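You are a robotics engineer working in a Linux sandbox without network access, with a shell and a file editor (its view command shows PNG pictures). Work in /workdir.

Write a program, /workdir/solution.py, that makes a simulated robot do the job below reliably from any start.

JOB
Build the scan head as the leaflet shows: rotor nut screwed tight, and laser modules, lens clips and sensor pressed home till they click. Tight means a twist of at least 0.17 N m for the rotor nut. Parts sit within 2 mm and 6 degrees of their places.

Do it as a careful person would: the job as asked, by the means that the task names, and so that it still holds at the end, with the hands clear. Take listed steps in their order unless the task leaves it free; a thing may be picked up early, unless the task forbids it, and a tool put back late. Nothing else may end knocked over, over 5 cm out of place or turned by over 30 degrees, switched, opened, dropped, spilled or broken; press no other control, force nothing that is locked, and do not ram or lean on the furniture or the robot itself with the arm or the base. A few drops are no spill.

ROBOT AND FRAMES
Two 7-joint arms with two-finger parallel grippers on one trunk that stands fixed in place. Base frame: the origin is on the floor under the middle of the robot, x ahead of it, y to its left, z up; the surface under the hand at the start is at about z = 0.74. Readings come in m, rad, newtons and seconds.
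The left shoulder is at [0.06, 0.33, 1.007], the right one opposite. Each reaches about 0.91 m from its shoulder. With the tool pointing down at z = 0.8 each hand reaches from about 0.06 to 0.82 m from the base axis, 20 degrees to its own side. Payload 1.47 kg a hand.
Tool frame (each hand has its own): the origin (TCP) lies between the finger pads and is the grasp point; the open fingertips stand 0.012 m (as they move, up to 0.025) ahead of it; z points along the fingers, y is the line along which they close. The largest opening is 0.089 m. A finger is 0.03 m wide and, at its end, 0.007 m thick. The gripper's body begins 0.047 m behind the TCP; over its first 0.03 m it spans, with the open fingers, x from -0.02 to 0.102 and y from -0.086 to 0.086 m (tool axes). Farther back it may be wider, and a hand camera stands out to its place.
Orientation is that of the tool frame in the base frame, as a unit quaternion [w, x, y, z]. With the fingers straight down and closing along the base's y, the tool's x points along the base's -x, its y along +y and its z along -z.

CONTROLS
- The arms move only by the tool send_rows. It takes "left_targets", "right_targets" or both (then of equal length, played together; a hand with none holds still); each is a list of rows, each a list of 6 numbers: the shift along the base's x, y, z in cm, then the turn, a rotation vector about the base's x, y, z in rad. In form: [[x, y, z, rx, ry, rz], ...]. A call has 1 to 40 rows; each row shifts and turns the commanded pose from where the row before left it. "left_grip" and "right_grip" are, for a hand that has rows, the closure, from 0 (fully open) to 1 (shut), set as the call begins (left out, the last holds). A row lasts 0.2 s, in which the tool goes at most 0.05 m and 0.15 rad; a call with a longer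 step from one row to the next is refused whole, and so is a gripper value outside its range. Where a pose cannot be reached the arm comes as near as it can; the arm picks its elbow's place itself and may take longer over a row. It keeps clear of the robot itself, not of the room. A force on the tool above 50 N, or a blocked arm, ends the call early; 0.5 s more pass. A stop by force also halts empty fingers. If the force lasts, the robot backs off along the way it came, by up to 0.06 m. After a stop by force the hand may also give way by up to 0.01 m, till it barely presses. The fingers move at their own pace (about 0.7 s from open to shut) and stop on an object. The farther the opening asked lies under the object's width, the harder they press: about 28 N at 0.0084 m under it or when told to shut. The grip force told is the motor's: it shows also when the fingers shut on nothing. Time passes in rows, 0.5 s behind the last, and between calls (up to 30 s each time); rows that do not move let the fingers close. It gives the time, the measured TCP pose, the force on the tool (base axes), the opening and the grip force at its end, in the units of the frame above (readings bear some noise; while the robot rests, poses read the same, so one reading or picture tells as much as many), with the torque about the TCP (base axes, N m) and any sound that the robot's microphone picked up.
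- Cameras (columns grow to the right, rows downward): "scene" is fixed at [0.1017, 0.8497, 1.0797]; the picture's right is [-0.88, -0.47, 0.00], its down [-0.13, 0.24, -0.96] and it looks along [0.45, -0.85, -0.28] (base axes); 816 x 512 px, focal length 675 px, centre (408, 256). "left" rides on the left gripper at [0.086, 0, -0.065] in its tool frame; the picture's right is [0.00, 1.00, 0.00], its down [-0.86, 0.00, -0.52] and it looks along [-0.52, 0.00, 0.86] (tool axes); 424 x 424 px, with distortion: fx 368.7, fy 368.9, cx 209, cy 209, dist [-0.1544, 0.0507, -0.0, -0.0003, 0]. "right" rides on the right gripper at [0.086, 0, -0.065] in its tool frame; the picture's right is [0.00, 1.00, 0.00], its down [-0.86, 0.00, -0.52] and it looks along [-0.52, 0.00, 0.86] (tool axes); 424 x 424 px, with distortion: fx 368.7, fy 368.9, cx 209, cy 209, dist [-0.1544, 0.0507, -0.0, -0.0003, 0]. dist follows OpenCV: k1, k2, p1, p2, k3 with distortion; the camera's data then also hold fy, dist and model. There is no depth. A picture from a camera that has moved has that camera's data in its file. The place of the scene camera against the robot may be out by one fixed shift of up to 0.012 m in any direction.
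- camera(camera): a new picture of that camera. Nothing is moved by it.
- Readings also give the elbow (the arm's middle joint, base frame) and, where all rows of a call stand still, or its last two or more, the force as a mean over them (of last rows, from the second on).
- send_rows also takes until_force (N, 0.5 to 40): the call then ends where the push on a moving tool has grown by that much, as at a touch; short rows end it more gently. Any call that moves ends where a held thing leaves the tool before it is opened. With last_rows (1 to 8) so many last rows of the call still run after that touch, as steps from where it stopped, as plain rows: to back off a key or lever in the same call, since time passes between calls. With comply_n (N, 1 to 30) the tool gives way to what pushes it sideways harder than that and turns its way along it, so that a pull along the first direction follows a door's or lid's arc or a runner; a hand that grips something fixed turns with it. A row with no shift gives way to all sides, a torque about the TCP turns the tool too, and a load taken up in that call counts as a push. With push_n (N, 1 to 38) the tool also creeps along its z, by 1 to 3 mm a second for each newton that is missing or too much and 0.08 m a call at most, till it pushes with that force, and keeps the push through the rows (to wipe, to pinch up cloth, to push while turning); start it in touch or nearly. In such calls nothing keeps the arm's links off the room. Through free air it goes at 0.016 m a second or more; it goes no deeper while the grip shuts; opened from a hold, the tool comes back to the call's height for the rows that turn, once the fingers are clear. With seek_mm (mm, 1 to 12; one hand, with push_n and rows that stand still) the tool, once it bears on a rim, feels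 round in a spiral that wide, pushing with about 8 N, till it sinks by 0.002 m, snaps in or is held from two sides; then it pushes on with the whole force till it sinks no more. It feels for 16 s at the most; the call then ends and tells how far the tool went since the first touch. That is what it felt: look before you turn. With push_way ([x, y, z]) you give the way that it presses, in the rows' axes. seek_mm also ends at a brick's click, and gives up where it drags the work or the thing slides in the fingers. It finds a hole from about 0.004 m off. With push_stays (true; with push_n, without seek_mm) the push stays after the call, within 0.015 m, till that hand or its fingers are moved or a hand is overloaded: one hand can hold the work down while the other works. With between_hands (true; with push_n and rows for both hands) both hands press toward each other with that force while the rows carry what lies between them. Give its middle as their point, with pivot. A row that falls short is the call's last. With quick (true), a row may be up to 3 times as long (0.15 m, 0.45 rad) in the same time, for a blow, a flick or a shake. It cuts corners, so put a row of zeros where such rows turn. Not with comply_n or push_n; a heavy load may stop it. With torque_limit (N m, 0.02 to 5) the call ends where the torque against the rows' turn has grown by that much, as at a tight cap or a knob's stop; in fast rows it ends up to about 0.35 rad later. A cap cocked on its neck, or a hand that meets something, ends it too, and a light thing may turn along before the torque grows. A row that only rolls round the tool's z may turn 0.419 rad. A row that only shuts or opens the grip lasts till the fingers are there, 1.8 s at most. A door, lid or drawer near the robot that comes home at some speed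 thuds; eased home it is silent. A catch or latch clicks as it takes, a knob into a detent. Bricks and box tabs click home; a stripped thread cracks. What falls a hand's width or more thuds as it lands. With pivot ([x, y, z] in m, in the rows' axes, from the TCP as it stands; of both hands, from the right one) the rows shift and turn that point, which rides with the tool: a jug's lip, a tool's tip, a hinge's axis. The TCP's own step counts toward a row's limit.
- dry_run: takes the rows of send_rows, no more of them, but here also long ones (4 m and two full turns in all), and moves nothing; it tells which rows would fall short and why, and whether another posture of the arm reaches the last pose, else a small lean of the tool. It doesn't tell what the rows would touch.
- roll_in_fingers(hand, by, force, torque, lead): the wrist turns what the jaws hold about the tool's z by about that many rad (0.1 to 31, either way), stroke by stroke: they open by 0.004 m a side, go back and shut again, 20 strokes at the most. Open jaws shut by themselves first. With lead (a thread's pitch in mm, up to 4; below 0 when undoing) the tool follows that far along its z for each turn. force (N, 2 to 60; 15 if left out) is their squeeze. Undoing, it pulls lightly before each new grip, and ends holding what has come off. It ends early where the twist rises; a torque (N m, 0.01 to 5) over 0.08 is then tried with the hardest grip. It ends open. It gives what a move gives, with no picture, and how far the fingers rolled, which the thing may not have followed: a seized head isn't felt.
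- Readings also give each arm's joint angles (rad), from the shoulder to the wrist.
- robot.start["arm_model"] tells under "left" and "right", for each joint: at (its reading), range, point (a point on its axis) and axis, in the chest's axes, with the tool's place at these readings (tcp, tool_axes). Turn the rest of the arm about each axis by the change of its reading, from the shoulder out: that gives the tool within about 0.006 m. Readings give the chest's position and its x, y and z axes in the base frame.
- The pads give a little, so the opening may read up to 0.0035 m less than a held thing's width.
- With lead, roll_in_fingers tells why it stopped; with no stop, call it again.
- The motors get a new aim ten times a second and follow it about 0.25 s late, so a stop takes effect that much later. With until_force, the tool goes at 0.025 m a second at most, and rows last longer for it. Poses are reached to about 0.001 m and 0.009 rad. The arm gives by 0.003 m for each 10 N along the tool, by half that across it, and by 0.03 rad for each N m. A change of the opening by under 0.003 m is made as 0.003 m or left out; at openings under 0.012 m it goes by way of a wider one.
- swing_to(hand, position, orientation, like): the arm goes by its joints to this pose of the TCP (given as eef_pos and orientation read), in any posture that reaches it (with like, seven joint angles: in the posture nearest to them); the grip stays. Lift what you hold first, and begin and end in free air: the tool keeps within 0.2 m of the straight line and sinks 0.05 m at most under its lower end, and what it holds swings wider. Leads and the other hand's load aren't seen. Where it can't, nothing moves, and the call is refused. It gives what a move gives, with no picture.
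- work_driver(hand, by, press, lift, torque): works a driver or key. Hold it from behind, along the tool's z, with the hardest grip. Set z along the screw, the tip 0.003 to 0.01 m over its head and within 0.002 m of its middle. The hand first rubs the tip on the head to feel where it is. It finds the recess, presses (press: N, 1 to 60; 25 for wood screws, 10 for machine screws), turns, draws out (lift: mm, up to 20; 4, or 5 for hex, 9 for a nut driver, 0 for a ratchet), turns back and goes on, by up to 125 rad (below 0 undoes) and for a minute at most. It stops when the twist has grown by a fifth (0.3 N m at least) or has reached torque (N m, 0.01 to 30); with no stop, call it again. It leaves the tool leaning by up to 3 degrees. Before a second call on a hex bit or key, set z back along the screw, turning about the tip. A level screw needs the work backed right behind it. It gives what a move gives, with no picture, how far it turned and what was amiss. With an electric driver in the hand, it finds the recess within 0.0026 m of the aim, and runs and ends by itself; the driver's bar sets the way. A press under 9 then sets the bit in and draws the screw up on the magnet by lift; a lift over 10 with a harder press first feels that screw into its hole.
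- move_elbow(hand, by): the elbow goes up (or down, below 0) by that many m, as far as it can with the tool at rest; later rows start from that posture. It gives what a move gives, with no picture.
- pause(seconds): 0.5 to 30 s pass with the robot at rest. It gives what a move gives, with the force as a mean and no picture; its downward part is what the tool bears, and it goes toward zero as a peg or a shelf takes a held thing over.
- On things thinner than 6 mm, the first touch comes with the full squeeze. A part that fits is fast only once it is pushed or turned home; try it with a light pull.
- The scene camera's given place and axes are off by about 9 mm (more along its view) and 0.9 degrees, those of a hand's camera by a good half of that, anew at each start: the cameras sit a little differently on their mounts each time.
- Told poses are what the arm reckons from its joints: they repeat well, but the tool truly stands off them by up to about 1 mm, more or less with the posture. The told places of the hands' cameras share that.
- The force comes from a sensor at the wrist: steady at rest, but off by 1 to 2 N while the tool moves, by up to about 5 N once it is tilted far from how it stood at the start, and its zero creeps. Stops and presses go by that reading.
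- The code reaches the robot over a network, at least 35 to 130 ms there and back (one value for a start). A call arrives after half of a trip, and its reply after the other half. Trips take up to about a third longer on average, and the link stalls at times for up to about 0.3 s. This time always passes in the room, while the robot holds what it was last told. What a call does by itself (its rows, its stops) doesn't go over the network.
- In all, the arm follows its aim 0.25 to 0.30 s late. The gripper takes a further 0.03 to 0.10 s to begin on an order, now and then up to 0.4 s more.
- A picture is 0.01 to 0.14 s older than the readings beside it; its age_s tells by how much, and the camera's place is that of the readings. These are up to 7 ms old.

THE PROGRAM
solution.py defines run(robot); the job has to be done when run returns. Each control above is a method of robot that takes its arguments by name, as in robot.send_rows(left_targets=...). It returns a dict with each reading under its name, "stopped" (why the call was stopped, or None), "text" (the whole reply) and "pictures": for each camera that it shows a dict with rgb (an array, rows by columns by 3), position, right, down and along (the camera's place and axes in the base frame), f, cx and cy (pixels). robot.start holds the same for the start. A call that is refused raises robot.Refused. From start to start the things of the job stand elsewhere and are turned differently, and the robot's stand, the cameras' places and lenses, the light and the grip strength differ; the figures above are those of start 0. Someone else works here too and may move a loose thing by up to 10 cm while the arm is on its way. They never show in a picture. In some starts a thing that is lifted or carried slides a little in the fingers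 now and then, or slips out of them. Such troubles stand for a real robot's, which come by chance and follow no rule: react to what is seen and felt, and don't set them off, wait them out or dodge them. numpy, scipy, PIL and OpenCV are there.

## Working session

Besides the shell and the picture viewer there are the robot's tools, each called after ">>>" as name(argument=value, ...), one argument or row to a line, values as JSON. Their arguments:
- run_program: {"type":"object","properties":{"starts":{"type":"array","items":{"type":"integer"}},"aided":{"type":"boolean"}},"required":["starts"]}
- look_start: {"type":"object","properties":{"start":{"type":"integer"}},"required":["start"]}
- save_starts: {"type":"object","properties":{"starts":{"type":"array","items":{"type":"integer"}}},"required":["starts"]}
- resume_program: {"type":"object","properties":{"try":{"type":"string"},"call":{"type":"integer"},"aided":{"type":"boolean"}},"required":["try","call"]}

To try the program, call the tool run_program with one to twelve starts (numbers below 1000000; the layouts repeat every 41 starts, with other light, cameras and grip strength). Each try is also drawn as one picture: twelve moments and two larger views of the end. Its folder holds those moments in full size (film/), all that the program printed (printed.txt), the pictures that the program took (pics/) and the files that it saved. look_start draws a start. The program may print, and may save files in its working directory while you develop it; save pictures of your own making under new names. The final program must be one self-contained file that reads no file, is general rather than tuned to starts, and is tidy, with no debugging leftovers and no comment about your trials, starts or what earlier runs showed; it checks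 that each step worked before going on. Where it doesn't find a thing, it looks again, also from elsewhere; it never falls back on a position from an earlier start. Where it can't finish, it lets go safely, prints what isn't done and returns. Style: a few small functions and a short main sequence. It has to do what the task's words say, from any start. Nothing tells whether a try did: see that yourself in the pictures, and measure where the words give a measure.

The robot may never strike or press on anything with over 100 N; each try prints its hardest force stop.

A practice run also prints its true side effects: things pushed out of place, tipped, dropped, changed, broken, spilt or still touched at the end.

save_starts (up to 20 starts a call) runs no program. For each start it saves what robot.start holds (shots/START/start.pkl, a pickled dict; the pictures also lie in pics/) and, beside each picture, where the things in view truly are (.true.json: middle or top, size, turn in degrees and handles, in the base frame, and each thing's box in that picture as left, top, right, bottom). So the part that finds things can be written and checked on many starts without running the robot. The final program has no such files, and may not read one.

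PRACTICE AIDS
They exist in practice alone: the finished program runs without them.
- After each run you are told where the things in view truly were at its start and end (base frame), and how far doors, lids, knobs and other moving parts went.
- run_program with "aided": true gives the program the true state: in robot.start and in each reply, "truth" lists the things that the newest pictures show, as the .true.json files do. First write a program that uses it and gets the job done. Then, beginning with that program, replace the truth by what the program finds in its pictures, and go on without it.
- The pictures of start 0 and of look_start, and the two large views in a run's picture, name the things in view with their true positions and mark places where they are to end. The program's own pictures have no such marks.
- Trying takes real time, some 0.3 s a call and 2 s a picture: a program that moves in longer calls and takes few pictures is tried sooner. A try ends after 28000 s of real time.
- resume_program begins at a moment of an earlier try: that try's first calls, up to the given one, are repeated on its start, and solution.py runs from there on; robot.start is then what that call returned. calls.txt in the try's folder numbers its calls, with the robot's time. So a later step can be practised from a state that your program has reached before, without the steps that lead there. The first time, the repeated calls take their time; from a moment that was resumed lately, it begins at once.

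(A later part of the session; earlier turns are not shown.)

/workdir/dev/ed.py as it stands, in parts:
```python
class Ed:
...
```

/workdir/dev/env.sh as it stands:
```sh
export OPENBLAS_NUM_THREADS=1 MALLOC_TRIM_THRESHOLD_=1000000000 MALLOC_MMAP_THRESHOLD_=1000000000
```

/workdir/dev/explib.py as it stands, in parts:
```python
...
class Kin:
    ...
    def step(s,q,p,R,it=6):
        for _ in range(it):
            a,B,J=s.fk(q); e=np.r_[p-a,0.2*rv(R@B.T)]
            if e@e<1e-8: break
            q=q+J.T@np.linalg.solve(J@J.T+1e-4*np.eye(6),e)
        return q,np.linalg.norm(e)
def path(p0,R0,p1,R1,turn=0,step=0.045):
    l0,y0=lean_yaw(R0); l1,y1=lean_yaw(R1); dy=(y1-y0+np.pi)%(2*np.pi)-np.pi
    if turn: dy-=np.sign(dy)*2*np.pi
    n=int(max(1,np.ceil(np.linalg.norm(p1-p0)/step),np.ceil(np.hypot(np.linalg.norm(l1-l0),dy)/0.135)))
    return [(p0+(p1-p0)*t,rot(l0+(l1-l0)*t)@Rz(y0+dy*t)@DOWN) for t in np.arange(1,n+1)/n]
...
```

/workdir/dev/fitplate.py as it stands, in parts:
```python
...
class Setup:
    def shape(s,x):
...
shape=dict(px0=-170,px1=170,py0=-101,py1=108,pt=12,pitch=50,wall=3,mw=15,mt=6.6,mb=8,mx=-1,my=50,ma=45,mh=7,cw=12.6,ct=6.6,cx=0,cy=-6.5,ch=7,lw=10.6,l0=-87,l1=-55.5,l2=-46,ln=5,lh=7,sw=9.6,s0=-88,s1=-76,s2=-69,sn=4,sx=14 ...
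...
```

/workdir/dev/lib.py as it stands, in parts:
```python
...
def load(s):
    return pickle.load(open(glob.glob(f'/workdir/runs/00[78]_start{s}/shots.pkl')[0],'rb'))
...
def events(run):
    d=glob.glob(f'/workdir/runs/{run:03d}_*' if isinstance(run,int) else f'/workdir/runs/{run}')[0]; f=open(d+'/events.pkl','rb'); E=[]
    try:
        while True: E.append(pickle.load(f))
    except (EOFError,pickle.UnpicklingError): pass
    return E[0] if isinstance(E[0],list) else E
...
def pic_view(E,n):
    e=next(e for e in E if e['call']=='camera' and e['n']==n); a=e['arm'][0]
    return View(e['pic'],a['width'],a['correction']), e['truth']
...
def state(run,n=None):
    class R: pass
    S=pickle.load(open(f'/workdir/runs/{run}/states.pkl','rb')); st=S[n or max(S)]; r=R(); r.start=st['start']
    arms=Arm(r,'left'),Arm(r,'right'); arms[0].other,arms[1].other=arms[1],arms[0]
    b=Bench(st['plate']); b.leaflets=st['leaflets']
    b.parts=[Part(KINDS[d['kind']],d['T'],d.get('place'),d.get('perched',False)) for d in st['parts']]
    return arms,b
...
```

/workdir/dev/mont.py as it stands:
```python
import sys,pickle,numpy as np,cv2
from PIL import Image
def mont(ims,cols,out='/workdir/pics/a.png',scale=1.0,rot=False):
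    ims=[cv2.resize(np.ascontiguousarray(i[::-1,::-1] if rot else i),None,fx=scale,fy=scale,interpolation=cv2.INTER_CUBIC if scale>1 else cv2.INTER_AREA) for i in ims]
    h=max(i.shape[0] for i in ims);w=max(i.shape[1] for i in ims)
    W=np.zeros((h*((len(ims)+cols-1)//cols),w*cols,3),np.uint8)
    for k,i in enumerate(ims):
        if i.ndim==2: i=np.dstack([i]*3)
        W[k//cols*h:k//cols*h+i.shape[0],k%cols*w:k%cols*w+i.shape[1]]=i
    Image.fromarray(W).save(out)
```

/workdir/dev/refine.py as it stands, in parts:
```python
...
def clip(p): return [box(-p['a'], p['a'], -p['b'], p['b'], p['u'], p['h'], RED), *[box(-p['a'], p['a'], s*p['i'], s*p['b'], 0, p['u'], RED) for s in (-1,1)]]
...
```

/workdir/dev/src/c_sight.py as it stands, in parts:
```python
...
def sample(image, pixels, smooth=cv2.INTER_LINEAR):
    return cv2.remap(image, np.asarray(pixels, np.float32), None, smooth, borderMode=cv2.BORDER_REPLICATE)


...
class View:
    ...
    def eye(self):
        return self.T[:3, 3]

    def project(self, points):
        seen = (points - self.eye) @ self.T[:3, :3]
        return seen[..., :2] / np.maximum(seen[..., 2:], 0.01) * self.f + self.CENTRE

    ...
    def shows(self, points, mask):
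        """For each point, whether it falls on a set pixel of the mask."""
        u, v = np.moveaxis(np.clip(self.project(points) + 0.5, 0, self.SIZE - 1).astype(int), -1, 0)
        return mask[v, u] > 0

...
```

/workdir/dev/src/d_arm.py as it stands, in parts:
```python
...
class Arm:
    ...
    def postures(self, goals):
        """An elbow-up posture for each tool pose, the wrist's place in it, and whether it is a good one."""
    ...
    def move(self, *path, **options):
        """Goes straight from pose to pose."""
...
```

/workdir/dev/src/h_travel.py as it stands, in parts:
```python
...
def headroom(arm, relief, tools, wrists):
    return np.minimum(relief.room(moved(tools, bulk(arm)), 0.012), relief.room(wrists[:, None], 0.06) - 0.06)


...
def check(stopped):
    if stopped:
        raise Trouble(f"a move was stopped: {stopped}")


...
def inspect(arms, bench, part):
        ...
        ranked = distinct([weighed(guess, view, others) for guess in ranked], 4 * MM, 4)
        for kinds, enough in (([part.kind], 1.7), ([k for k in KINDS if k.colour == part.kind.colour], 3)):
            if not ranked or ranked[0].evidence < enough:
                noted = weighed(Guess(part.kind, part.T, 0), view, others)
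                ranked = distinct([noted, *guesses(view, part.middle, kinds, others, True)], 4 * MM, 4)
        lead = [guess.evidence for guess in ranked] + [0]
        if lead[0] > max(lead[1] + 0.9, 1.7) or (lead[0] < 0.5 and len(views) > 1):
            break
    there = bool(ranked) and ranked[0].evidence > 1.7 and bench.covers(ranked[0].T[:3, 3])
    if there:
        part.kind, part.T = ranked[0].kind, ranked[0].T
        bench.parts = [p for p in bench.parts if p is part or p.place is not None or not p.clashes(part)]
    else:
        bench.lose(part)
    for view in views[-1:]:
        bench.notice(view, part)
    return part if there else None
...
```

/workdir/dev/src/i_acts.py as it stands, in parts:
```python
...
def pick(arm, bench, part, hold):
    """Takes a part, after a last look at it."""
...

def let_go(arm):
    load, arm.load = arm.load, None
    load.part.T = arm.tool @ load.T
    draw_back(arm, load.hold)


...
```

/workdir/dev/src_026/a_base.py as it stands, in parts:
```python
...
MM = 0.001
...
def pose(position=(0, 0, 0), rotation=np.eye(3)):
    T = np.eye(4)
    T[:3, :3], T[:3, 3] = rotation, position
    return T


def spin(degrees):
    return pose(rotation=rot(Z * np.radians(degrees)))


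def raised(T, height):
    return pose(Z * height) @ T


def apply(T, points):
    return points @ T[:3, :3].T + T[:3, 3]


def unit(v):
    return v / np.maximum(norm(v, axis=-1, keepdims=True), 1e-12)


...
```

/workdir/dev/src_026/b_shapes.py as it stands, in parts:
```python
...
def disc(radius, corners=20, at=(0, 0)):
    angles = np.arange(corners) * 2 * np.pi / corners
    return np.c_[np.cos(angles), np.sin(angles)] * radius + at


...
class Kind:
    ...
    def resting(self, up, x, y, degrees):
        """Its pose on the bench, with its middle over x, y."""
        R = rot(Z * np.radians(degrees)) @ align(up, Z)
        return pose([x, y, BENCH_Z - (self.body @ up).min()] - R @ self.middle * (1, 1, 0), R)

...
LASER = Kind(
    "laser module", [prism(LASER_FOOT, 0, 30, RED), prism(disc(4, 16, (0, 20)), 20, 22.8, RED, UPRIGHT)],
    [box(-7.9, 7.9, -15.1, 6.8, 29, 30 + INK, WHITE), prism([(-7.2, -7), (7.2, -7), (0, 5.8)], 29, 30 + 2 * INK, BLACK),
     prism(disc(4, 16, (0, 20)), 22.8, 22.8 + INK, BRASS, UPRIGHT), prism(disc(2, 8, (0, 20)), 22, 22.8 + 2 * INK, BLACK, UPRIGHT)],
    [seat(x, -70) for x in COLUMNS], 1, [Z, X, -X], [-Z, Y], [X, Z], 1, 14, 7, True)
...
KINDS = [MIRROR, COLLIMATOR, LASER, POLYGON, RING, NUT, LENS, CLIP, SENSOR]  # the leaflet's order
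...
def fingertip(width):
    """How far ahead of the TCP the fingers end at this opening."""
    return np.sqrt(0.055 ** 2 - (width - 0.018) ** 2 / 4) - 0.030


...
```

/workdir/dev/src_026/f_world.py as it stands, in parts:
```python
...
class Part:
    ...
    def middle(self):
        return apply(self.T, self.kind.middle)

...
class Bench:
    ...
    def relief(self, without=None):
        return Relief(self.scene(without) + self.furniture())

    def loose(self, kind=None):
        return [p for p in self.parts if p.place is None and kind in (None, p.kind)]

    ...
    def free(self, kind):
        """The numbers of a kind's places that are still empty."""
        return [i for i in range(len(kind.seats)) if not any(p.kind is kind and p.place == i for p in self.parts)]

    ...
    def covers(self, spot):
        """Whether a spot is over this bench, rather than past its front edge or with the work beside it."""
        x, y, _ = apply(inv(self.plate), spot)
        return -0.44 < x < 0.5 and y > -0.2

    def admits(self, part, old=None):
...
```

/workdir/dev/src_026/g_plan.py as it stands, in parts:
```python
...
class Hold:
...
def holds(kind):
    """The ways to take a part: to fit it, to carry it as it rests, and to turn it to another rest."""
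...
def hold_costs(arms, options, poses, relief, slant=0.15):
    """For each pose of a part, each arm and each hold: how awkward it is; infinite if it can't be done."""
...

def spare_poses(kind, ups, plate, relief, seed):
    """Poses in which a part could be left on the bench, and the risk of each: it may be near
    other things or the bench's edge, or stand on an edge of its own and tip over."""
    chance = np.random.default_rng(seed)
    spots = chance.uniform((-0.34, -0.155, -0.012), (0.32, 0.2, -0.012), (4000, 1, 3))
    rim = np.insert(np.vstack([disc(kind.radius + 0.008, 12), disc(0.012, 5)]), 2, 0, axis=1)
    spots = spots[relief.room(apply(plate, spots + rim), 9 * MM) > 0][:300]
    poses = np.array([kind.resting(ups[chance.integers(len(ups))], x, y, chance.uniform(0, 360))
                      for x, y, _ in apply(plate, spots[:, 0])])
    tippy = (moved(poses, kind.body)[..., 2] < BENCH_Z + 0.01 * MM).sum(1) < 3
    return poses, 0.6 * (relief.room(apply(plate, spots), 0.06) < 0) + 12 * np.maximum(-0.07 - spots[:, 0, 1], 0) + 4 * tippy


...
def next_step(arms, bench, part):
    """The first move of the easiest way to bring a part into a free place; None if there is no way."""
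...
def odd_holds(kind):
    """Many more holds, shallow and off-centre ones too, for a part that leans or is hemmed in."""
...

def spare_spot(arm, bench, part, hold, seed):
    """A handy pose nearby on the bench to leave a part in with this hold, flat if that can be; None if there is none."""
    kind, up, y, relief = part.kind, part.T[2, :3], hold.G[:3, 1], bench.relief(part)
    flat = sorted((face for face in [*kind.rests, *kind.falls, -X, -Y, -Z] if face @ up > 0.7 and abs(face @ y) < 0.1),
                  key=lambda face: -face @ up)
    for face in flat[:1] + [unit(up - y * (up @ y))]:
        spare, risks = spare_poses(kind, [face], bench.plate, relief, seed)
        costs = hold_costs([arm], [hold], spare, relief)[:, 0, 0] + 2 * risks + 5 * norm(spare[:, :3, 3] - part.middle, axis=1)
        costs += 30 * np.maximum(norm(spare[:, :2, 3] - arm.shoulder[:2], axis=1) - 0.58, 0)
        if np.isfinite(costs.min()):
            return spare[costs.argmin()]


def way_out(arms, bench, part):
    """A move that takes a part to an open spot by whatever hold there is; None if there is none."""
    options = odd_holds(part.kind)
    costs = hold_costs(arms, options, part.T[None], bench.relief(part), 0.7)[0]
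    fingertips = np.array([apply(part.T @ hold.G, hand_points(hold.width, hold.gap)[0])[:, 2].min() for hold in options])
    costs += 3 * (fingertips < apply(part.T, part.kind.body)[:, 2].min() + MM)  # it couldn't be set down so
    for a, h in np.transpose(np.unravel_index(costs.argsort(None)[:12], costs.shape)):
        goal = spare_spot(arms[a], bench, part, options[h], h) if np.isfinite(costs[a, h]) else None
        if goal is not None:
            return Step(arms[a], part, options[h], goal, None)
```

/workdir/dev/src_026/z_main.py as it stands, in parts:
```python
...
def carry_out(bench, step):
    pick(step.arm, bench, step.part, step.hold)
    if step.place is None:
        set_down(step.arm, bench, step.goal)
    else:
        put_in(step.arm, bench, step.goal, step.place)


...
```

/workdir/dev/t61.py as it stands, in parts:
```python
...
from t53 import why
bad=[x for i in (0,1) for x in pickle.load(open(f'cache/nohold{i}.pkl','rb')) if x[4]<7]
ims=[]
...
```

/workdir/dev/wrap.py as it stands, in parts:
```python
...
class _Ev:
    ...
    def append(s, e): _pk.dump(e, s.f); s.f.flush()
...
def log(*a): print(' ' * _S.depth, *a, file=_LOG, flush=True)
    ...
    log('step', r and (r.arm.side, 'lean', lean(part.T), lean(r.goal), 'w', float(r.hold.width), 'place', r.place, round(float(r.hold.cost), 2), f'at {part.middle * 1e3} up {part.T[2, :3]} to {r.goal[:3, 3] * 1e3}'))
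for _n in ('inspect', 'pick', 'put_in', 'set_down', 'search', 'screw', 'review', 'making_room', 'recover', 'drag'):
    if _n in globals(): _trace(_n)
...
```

```bash
cd /workdir/dev; . ./env.sh; cat > t62.py <<'E'
# natural carries: hold, whether dropped, where it went
from lib import *
import re
C=[]
for run in sorted(r for r in os.listdir('/workdir/runs') if r[:3] in('022','023','026','027') or r[:3]>'027'):
    L=open(f'/workdir/runs/{run}/log.txt').read().split('\n')
    if any('INJECT' in l for l in L): continue
    f=open(f'/workdir/runs/{run}/events.pkl','rb'); cur=None; T=kind=None; pend=None
    try:
      while True:
        e=pickle.load(f)
        if e['call']=='fit' and e['caller']=='pick': kind,T=e['model'],e['T']
        if e['call']=='camera' and pend is not None and e['truth']:
            pend['seen']+=[t for t in e['truth'] if t['name']==pend['kind']]; pend['k']+=1
            if pend['k']>=4: pend=None
        if e['call']=='camera' and e['truth']: last=e['truth']
        if e['call'] in('send_rows','swing_to'):
            s=e['side']; r=e['reply']; tool=pose(r[s+'_eef_pos'],Rotation.from_quat(np.roll(r[s+'_orientation'],-1)).as_matrix())
            g=e['args'].get(s+'_grip')
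            if g==1.0 and cur is None and T is not None and r[s+'_width']>.005:
                cur=dict(run=run,n=e['n'],kind=kind,T=T,tool=tool,w=r[s+'_width'],t=r['clock'],side=s,drop=None,gf=r[s+'_grasp_force'],seen=[],k=0,before=last); C.append(cur); T=None
            elif cur and s==cur['side']:
                if 'left the tool' in (r['stopped'] or '') or r[s+'_width']<.002: cur['drop']=dict(tool=tool,t=r['clock']-cur['t'],call=e['call'],i=e['n']-cur['n']); pend=cur; cur=None
                elif g is not None and g<1: cur=None
    except (EOFError,pickle.UnpicklingError): pass
pickle.dump(C,open('cache/carries.pkl','wb'))
E
python t62.py; cat > t63.py <<'E'
from lib import *
import collections
C=pickle.load(open('cache/carries.pkl','rb')); S=collections.defaultdict(lambda:[0,0])
for c in C:
    k=KIND[c['kind']]; G=inv(c['T'])@c['tool']; up=int(np.argmax([u@c['T'][2,:3] for u in k.rests+k.falls])); lean=round(np.degrees(np.arccos(-c['tool'][2,2].clip(-1)))/5)*5
    P=apply(inv(G),k.body); tip=fingertip(c['w']); mid=apply(inv(G),k.middle)
    key=(k.name[:6],up,lean,round(c['w']*100)*10,round((tip-P[:,2].min())*500)*2) if k is LASER else (k.name[:6],)
    S[key][0]+=1; S[key][1]+=bool(c['drop']); c['key']=key
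for k in sorted(S): print(k,S[k])
print(sorted(collections.Counter(c['run'][-2:] for c in C if c['drop']).items()),len({c['run'] for c in C}))
for c in C:
    if c['drop']:
        d=c['drop']; k=KIND[c['kind']]; at=apply(d['tool']@inv(c['tool'])@c['T'],k.middle)
        new=[t for t in c['seen'] if min([norm(np.subtract(t['centre'],b['centre'])) for b in c['before'] if b['name']==t['name']]+[1])>.004 and not(abs(t['centre'][2]-.7695)<.002)]
        t=min(new,key=lambda t:norm(t['centre']-at)) if new else None
        y=unit(d['tool'][:3,1]*(1,1,0)); x=np.cross(y,-Z); v=(t['centre']-at)*1e3 if t else np.zeros(3)
        print(c['run'][-2:],c['key'],d['call'][:4],d['i'],'t %.1f'%d['t'],'h %.0f'%((at[2]-.75)*1e3),'went x %.0f y %.0f'%(v@x,v@y),'base',v[:2].round(),'fwd %.1f'%(d['tool'][:3,2]@x),'moved',((d['tool']-c['tool'])[:3,3]*1e3).round())
E
python t63.py
```

```text
('beam m',) [124, 0]
('clamp ',) [19, 0]
('collim',) [112, 1]
('laser ', 0, 0, 20, 14) [39, 4]
('laser ', 0, 0, 20, 16) [39, 0]
('laser ', 0, 25, 20, 22) [1, 0]
('laser ', 1, 0, 30, 8) [1, 0]
('laser ', 1, 0, 30, 16) [26, 1]
('laser ', 1, 10, 30, 16) [2, 0]
('laser ', 1, 10, 30, 20) [6, 0]
('laser ', 1, 25, 30, 14) [50, 2]
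('laser ', 1, 25, 30, 18) [3, 0]
('laser ', 1, 25, 30, 20) [2, 1]
('laser ', 1, 65, 30, 22) [3, 1]
('laser ', 1, 65, 30, 26) [31, 3]
('laser ', 2, 0, 30, 16) [1, 0]
('laser ', 2, 25, 30, 8) [1, 0]
('laser ', 2, 25, 30, 14) [3, 1]
('laser ', 2, 65, 30, 26) [1, 0]
('laser ', 4, 0, 20, 28) [3, 0]
('laser ', 4, 0, 30, 18) [1, 0]
('laser ', 4, 25, 20, 28) [57, 2]
('laser ', 4, 65, 20, 20) [2, 0]
('laser ', 4, 65, 20, 22) [18, 0]
('lens c',) [76, 0]
('long s',) [26, 0]
('polygo',) [24, 1]
('rotor ',) [17, 0]
('sensor',) [44, 0]
[('11', 1), ('13', 2), ('35', 2), ('39', 3), ('42', 3), ('43', 2), ('49', 2), ('82', 2)] 26
11 ('polygo',) send 1 t 1.4 h 86 went x 0 y 0 base [0. 0.] fwd -0.0 moved [-1.  0. 90.]
13 ('laser ', 1, 25, 30, 14) swin 10 t 13.5 h 54 went x 104 y 7 base [   5. -104.] fwd -0.2 moved [-4.  2. 56.]
13 ('laser ', 1, 65, 30, 22) swin 2 t 2.8 h 64 went x -13 y -1 base [ -5. -12.] fwd 0.8 moved [-5.  1. 68.]
35 ('laser ', 1, 25, 30, 14) send 1 t 1.5 h 90 went x -3 y -54 base [-25.  48.] fwd -0.4 moved [ 1.  0. 90.]
35 ('laser ', 0, 0, 20, 14) send 1 t 1.4 h 76 went x -67 y 1 base [ 33. -58.] fwd -0.0 moved [-0.  0. 70.]
39 ('laser ', 1, 0, 30, 16) swin 2 t 2.8 h 50 went x 4 y 2 base [-1. -4.] fwd -0.0 moved [ 6.  6. 50.]
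39 ('laser ', 1, 65, 30, 26) swin 3 t 5.6 h 74 went x 14 y -102 base [68. 77.] fwd -0.3 moved [18. 11. 73.]
39 ('laser ', 4, 25, 20, 28) send 5 t 11.9 h 35 went x 3 y 5 base [ 5. -3.] fwd 0.9 moved [-55.   1.  19.]
42 ('laser ', 4, 25, 20, 28) send 1 t 1.8 h 140 went x -8 y -34 base [-30. -19.] fwd -0.4 moved [  0.  -0. 129.]
42 ('laser ', 0, 0, 20, 14) swin 2 t 1.8 h 75 went x -81 y -95 base [ 98. -77.] fwd 0.0 moved [ 0.  0. 70.]
42 ('laser ', 0, 0, 20, 14) swin 2 t 3.9 h 56 went x 79 y -238 base [ 79. 239.] fwd -0.0 moved [  17. -112.   51.]
43 ('collim',) swin 2 t 2.7 h 93 went x -28 y -1 base [-20.  20.] fwd -0.0 moved [ 54. -50.  86.]
43 ('laser ', 1, 65, 30, 26) send 1 t 1.6 h 70 went x -56 y 36 base [ 17. -64.] fwd 0.9 moved [ 0.  0. 70.]
49 ('laser ', 0, 0, 20, 14) swin 2 t 1.8 h 75 went x -56 y 17 base [-52.  29.] fwd -0.0 moved [-0.  0. 70.]
49 ('laser ', 2, 25, 30, 14) send 1 t 1.3 h 50 went x 21 y 70 base [37. 63.] fwd -0.4 moved [-1. -0. 51.]
82 ('laser ', 1, 65, 30, 26) swin 3 t 5.8 h 79 went x 6 y -66 base [-17.  64.] fwd -0.4 moved [ 8. 27. 78.]
82 ('laser ', 1, 25, 30, 20) swin 2 t 1.6 h 50 went x -421 y 135 base [  67. -437.] fwd -0.4 moved [ 1.  0. 50.]
```

```bash
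cd /workdir/dev; . ./env.sh; cat > /tmp/v.py <<'E'
from lib import *
E=events('027_start49'); cams=[e for e in E if e['call']=='camera' and 495<e['n']<512]
ims=[np.clip(pic_view(E,c['n'])[0].rgb,0,255).astype('u1') for c in cams[:4]]
from PIL import Image
sc=np.array(Image.open('/workdir/shots/8/pics/000_scene.png').convert('RGB')) if os.path.exists('/workdir/shots/8/pics/000_scene.png') else None
S=pickle.load(open('/workdir/runs/027_start49/states.pkl','rb')); P=S[min(S)]['plate']
seen={}
for c in (e for e in E if e['call']=='camera' and e['truth']):
    for t in c['truth']:
        q=apply(inv(P),np.array(t['centre']))
        if q[0]<-.43 or q[0]>.36: seen[t['name'],tuple(q[:2].round(2))]=t['size']
for k,v in seen.items(): print(k[0],np.array(k[1]),v)
E2=events('027_start82'); cams=[e for e in E2 if e['call']=='camera' and e['n']>326]
ims+=[np.clip(pic_view(E2,c['n'])[0].rgb,0,255).astype('u1') for c in cams[:4]]
mont([cv2.resize(i,(380,380)) for i in ims],4)
E
PYTHONPATH=. python /tmp/v.py
```

```text
Traceback (most recent call last):
  File "/tmp/v.py", line 1, in <module>
    from lib import *
  File "/workdir/dev/lib.py", line 2, in <module>
    exec(''.join(open(f).read() for f in sorted(glob.glob('/workdir/dev/src/[a-y]_*.py'))))
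    ~~~~^^^^^^^^^^^^^^^^^^^^^^^^^^^^^^^^^^^^^^^^^^^^^^^^^^^^^^^^^^^^^^^^^^^^^^^^^^^^^^^^^^^
  File "<string>", line 12, in <module>
ModuleNotFoundError: No module named 'cv2'
```

View /workdir/pics/a.png

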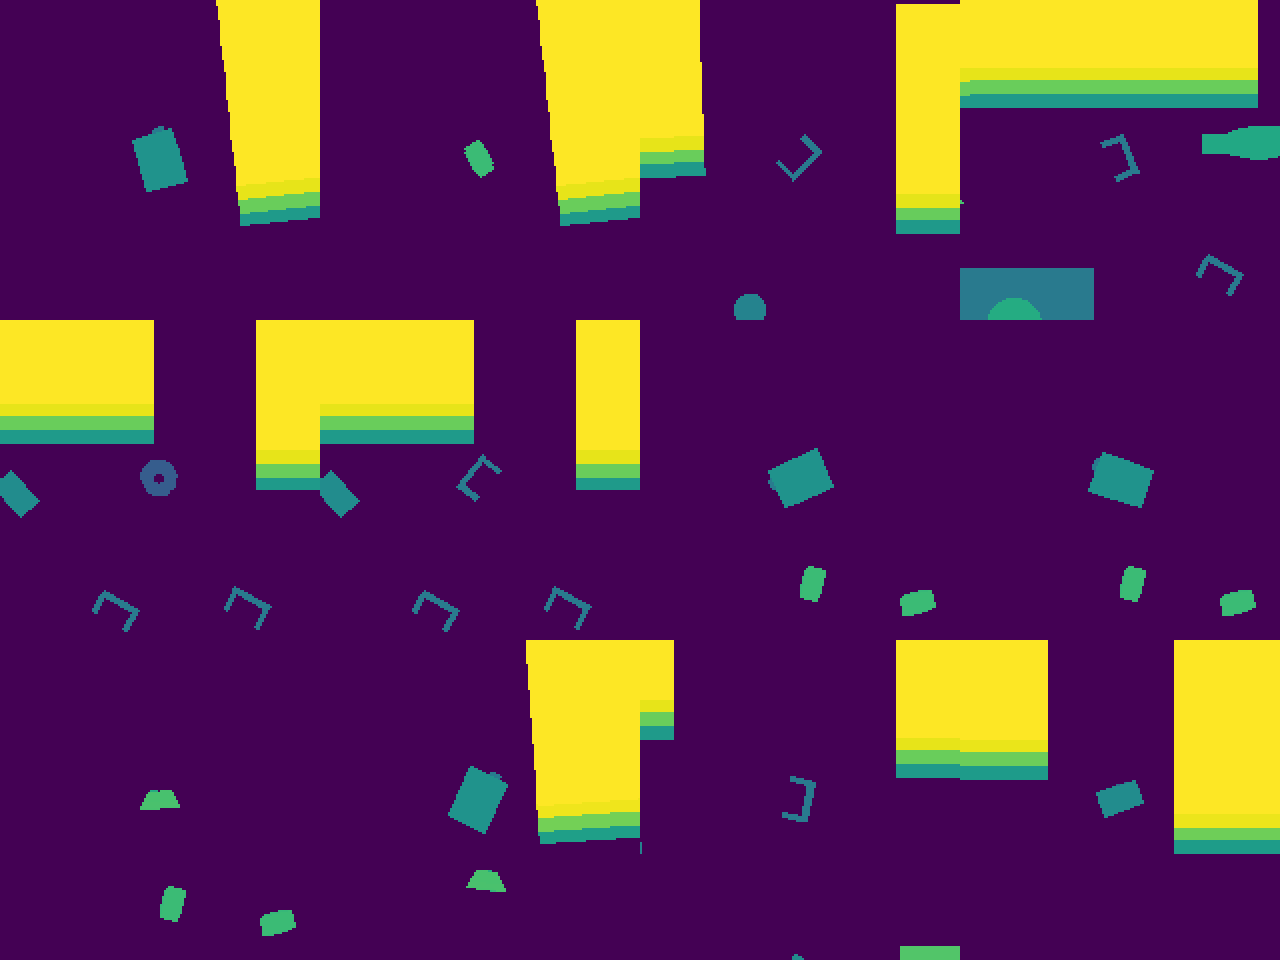

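```bash
cd /workdir/dev; . ./env.sh; cp /tmp/v.py tv.py; python tv.py
```

```text
(no output)
```

View /workdir/pics/a.png

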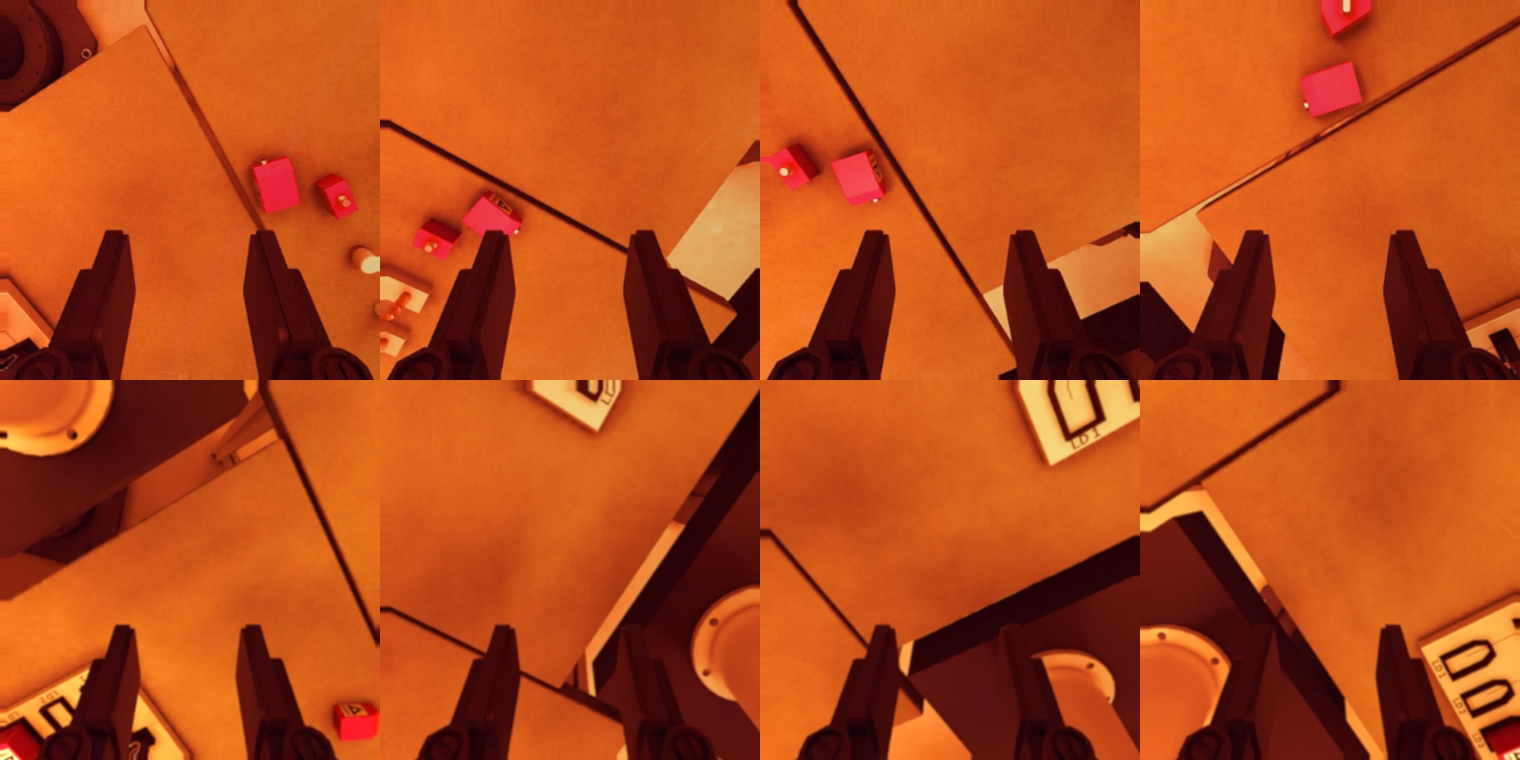

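```bash
cd /workdir/dev; . ./env.sh; cat > tv.py <<'E'
from lib import *
ims=[]
for run in ('027_start46','027_start47','027_start49','027_start51','026_start36','027_start82'):
    E=events(run); S=pickle.load(open(f'/workdir/runs/{run}/states.pkl','rb')); P=S[min(S)]['plate']
    g=np.stack(np.meshgrid(np.arange(-.72,-.22,.002),np.arange(.40,-.3,-.002),-.014),-1)[:,:,0]; W=apply(P,g); im=np.zeros(g.shape); best=np.zeros(g.shape[:2])
    for c in (e for e in E if e['call']=='camera' and e['side']=='left' and e['arm']):
        v=pic_view(E,c['n'])[0]; r=unit(v.eye-W); w=v.shows(W,cv2.erode(v.open,np.ones((9,9),'u1')))*r[...,2]*(v.eye[2]>.9)*(((W-v.eye)@v.T[:3,2])>.05); m=w>best
        im[m]=sample(v.rgb,v.project(W))[m]; best[m]=w[m]
    im=np.clip(im,0,255).astype('u1'); px=lambda x,y:(int((x+.72)/.002),int((.4-y)/.002))
    cv2.rectangle(im,px(-.54,-.04),px(-.46,.17),(0,255,255),1); cv2.line(im,px(-.44,-.3),px(-.44,.4),(0,255,0),1); cv2.line(im,px(-.72,-.2),px(-.22,-.2),(0,255,0),1); ims.append(im)
mont(ims,6)
E
python tv.py
```

```text
(no output)
```

View /workdir/pics/a.png

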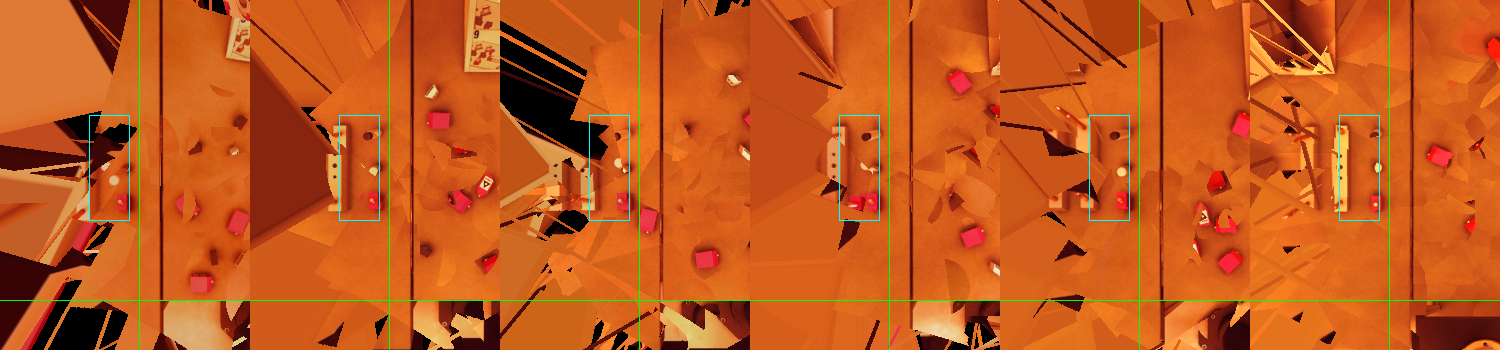

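```bash
cd /workdir/dev; . ./env.sh; cp -r src src_027; cat > /tmp/e.py <<'E'
from ed import Ed
e=Ed('src/f_world.py')
e.rep('''        """Whether a spot is over this bench, rather than past its front edge or with the work beside it."""
        x, y, _ = apply(inv(self.plate), spot)
        return -0.44 < x < 0.5 and y > -0.2
''','''        """Whether a spot is over the bench, rather than past its front edge or among the work beside this."""
        x, y, _ = apply(inv(self.plate), spot)
        if x < -0.4:  # the next table
            return y > -0.28 and x > (-0.445 if -0.05 < y < 0.18 else -0.53)
        return y > -0.2 and x < 0.5
''')
e=Ed('src/h_travel.py')
e.rep("ranked[0].evidence > 1.7 and bench.covers(ranked[0].T[:3, 3])","ranked[0].evidence > 1.7 and bench.covers(apply(ranked[0].T, ranked[0].kind.middle))")
e=Ed('src/g_plan.py')
e.rep('''def spare_poses(kind''','''def exposure(spots):
    """How far spots in the plate's frame lie out toward the bench's edges, where a part that slips may be lost."""
    return np.maximum(-0.07 - spots[..., 1], 0) + np.maximum(abs(spots[..., 0]) - 0.27, 0)


def spare_poses(kind''')
e.rep("12 * np.maximum(-0.07 - spots[:, 0, 1], 0)","12 * exposure(spots[:, 0])")
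e.rep('''def spare_spot(''','''def askew(part, hold, degrees):
    """A hold that is turned off the faces of a resting part, so that the fingers square it up as they shut."""
    G = inv(part.T) @ pose(part.middle) @ spin(degrees) @ pose(-part.middle) @ part.T @ hold.G
    half = abs(apply(inv(G), part.kind.body)[:, 1]).max()
    return Hold(G, hold.width, hold.cost + abs(degrees) / 15, gap=round(half - hold.width / 2 + 3 * MM, 3))


def spare_spot(''')
e.rep('''    options = odd_holds(part.kind)
''','''    turns = () if part.perched else (-35, -18, 18, 35)
    options = odd_holds(part.kind) + [askew(part, hold, degrees) for hold in holds(part.kind) for degrees in turns]
''')
e=Ed('src/i_acts.py')
e.rep('''def let_go(arm):''','''def bring_in(arm, bench):
    """Takes the held part away from the bench's edges, just clear of the top, as far as the way is free."""
    part, start = arm.load.part, raised(arm.aim, 6 * MM)
    shifts = (np.insert(disc(0.11, 16), 2, 0, axis=1)[:, None] * np.linspace(0, 1, 12)[:, None]).reshape(-1, 3)
    tools = np.array([pose(shift) @ start for shift in shifts])
    _, wrists, good = arm.postures(tools)
    good &= headroom(arm, bench.relief(part), tools, wrists) > 2 * MM
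    risks = exposure(apply(inv(bench.plate), part.middle + shifts)) + 0.2 * norm(shifts, axis=1)
    gains = (risks[0] - risks) * good.reshape(16, 12).cumprod(1).ravel()
    if gains.max() > 0.012:
        check(arm.move(start, tools[gains.argmax()], until_force=8))


def let_go(arm):''')
e=Ed('src/z_main.py')
e.rep('''    pick(step.arm, bench, step.part, step.hold)
''','''    pick(step.arm, bench, step.part, step.hold)
    bring_in(step.arm, bench)
''')
e=Ed('wrap.py')
e.rep("'recover', 'drag')","'recover', 'bring_in')")
E
PYTHONPATH=. python /tmp/e.py; cat > t64.py <<'E'
from lib import *
bad=[x for i in (0,1) for x in pickle.load(open(f'cache/nohold{i}.pkl','rb')) if x[4]<7]
def rep(arms,b,p):
    t=time.time(); s=way_out(arms,b,p)
    O=[askew(p,h,d) for h in holds(p.kind) for d in (-35,-18,18,35)]; n=np.isfinite(hold_costs(arms,O,p.T[None],b.relief(p),0.7)).sum()
    print(p.kind.name,p.middle[:2],'askew',n,'->',s and (s.arm.side,round(s.hold.cost,2),s.hold.gap,round(np.degrees(np.arccos(-(p.T@s.hold.G)[2,2])))),round(time.time()-t,1),'s')
for run,i,k,T,n in bad:
    S=pickle.load(open(f'/workdir/runs/{run}/states.pkl','rb')); arms,b=state(run,min(S)); p=b.parts[i]; p.kind,p.T=KINDS[k],T
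    print(n,end=' '); rep(arms,b,p)
arms,b=state('027_start49'); p=b.loose(LASER)[0]; print(p.T[2,:3],b.covers(p.middle))
for yaw in range(0,360,45):
    p.T=LASER.resting(X,.4593,.4056,yaw); s=next_step(arms,b,p); print(bool(s),end=' '); rep(arms,b,p)
E
python t64.py
```

```text
0 laser module [0.84 0.35] askew 0 -> None 5.1 s
0 collimator lens [0.84 0.35] askew 12 -> ('left', np.float64(1.2), np.float64(0.004), 25) 4.7 s
6 lens clip [ 0.75 -0.31] askew 0 -> ('right', 0.8, 0.003, 0) 3.4 s
0 lens clip [ 0.79 -0.2 ] askew 12 -> ('right', np.float64(1.52), np.float64(0.005), 25) 0.8 s
2 clamp ring [ 0.8  -0.31] askew 0 -> ('right', 1.43, 0.003, 15) 7.9 s
0 lens clip [ 0.8  -0.31] askew 6 -> ('right', np.float64(1.71), np.float64(0.005), 45) 1.5 s
1 laser module [0.9  0.23] askew 1 -> ('left', np.float64(2.45), np.float64(0.013), 45) 1.7 s
0 laser module [0.9  0.23] askew 0 -> None 1.7 s
2 beam mirror [0.9  0.23] askew 5 -> ('left', 1.43, 0.003, 30) 6.7 s
6 laser module [0.75 0.23] askew 3 -> ('left', 0.6, 0.003, 15) 1.0 s
0 lens clip [ 0.77 -0.46] askew 25 -> ('right', np.float64(1.45), np.float64(0.005), 12) 1.0 s
6 sensor [ 0.63 -0.24] askew 10 -> ('right', 0.8, 0.003, 0) 6.9 s
[-1.  0.  0.] True
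True laser module [0.46 0.41] askew 19 -> ('left', 0.0, 0.003, 0) 1.2 s
True laser module [0.46 0.41] askew 8 -> ('left', 0.0, 0.003, 60) 1.2 s
False laser module [0.46 0.41] askew 4 -> ('left', 1.5, 0.003, 0) 1.0 s
True laser module [0.46 0.41] askew 19 -> ('left', 0.3, 0.003, 0) 1.2 s
True laser module [0.46 0.41] askew 23 -> ('left', 0.0, 0.003, 0) 1.0 s
True laser module [0.46 0.41] askew 12 -> ('left', 0.3, 0.003, 60) 1.2 s
False laser module [0.46 0.41] askew 2 -> ('left', 1.5, 0.003, 0) 1.2 s
True laser module [0.46 0.41] askew 16 -> ('left', 0.3, 0.003, 0) 1.0 s
```

```bash
cd /workdir/dev; . ./env.sh; wc src/*.py; cat build.sh; cat src/z_main.py
```

```text
   85   290  2109 src/a_base.py
  224  1794 11797 src/b_shapes.py
  188  1282 10252 src/c_sight.py
  102   590  5266 src/d_arm.py
  160  1098  8407 src/e_find.py
  112   657  5245 src/f_world.py
  191  1516 10454 src/g_plan.py
  231  1434 11205 src/h_travel.py
  153   842  6496 src/i_acts.py
   85   408  3397 src/z_main.py
 1531  9911 74628 total
#!/bin/bash
# build.sh            -> clean solution;  build.sh dev [exp.py] -> with logging
cd /workdir/dev
if [ "$1" = dev ]; then cat src/*.py wrap.py $2 > ../solution.py; else cat src/*.py > ../solution.py; fi
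python -m py_compile ../solution.py && wc -l ../solution.py


# ---------------------------------------------------------------- the job

def next_part(arms, bench, turn):
    """The part to move next, freshly seen: one that has fallen on something, or else one that is due."""
    if bench.jolted and not any(part.perched for part in bench.parts):
        review(arms, bench, [part for part in bench.jolted if part.place is not None])
        bench.jolted = []
    kind = bench.due()[0]
    if bench.surplus(kind) < 0:
        search(arms, bench, kind)
    if bench.surplus(kind) < 0:
        raise Lost(f"a {kind.name} was not found")
    parts = [part for part in bench.parts if part.perched] or sorted(
        bench.loose(kind), key=lambda part: norm(part.middle - bench.plate[:3, 3]) - part.T[2, :3] @ (0, 0.5, 1))
    part = inspect(arms, bench, parts[turn % len(parts)])
    return part if part and (part.perched or part.kind is kind) else None


def carry_out(bench, step):
    pick(step.arm, bench, step.part, step.hold)
    bring_in(step.arm, bench)
    if step.place is None:
        set_down(step.arm, bench, step.goal)
    else:
        put_in(step.arm, bench, step.goal, step.place)


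def making_room(arms, bench, part):
    """Takes away the parts that hem another in and aren't fast, till there is a way out for it; returns that."""
    for other in sorted(bench.near(part.middle, part.kind.radius + 0.04), key=lambda p: norm(p.middle - part.middle))[1:]:
        if other in bench.parts and other.place is None:
            other = inspect(arms, bench, other)
        if other in bench.parts and (other.place is None or other.kind in UNFASTENED) and not way_out(arms, bench, part):
            step = way_out(arms, bench, other)
            if step:
                carry_out(bench, step)
    return part in bench.parts and way_out(arms, bench, part)


def advance(arms, bench, turn):
    """Makes one move: a part goes into its place, or onto the bench for a better hold."""
    part = next_part(arms, bench, turn)
    if not part:
        return
    step = (not part.perched and next_step(arms, bench, part)) or way_out(arms, bench, part) or making_room(arms, bench, part)
    if not step:
        for arm in arms:
            arm.barred.clear()
        raise Trouble(f"there is no way to take a {part.kind.name}")
    carry_out(bench, step)


def install(arms, bench):
    """Gets one more part into its place, trying again where a move goes wrong."""
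    due, setbacks = len(bench.due()), 0
    for _ in range(30):
        try:
            advance(arms, bench, setbacks // 2)
        except Trouble:
            setbacks += 1
            for arm in arms:
                if arm.load:
                    recover(arm, bench)
        if len(bench.due()) < due:
            for arm in arms:
                arm.barred.clear()
            return
    raise Lost(f"a {bench.due()[0].name} could not be put in")


def run(robot):
    arms = left, right = Arm(robot, "left"), Arm(robot, "right")
    left.other, right.other, bench = right, left, None
    try:
        bench = Bench(first_sight(arms))
        survey(arms, bench)
        while bench.due():
            install(arms, bench)
    except (Lost, Trouble) as reason:
        print(f"Stopped: {reason}. Not put in:", ", ".join(kind.name for kind in (bench.due() if bench else KINDS)))
    for arm in arms if bench else []:
        with suppress(Trouble):
            park(arm, bench)
```

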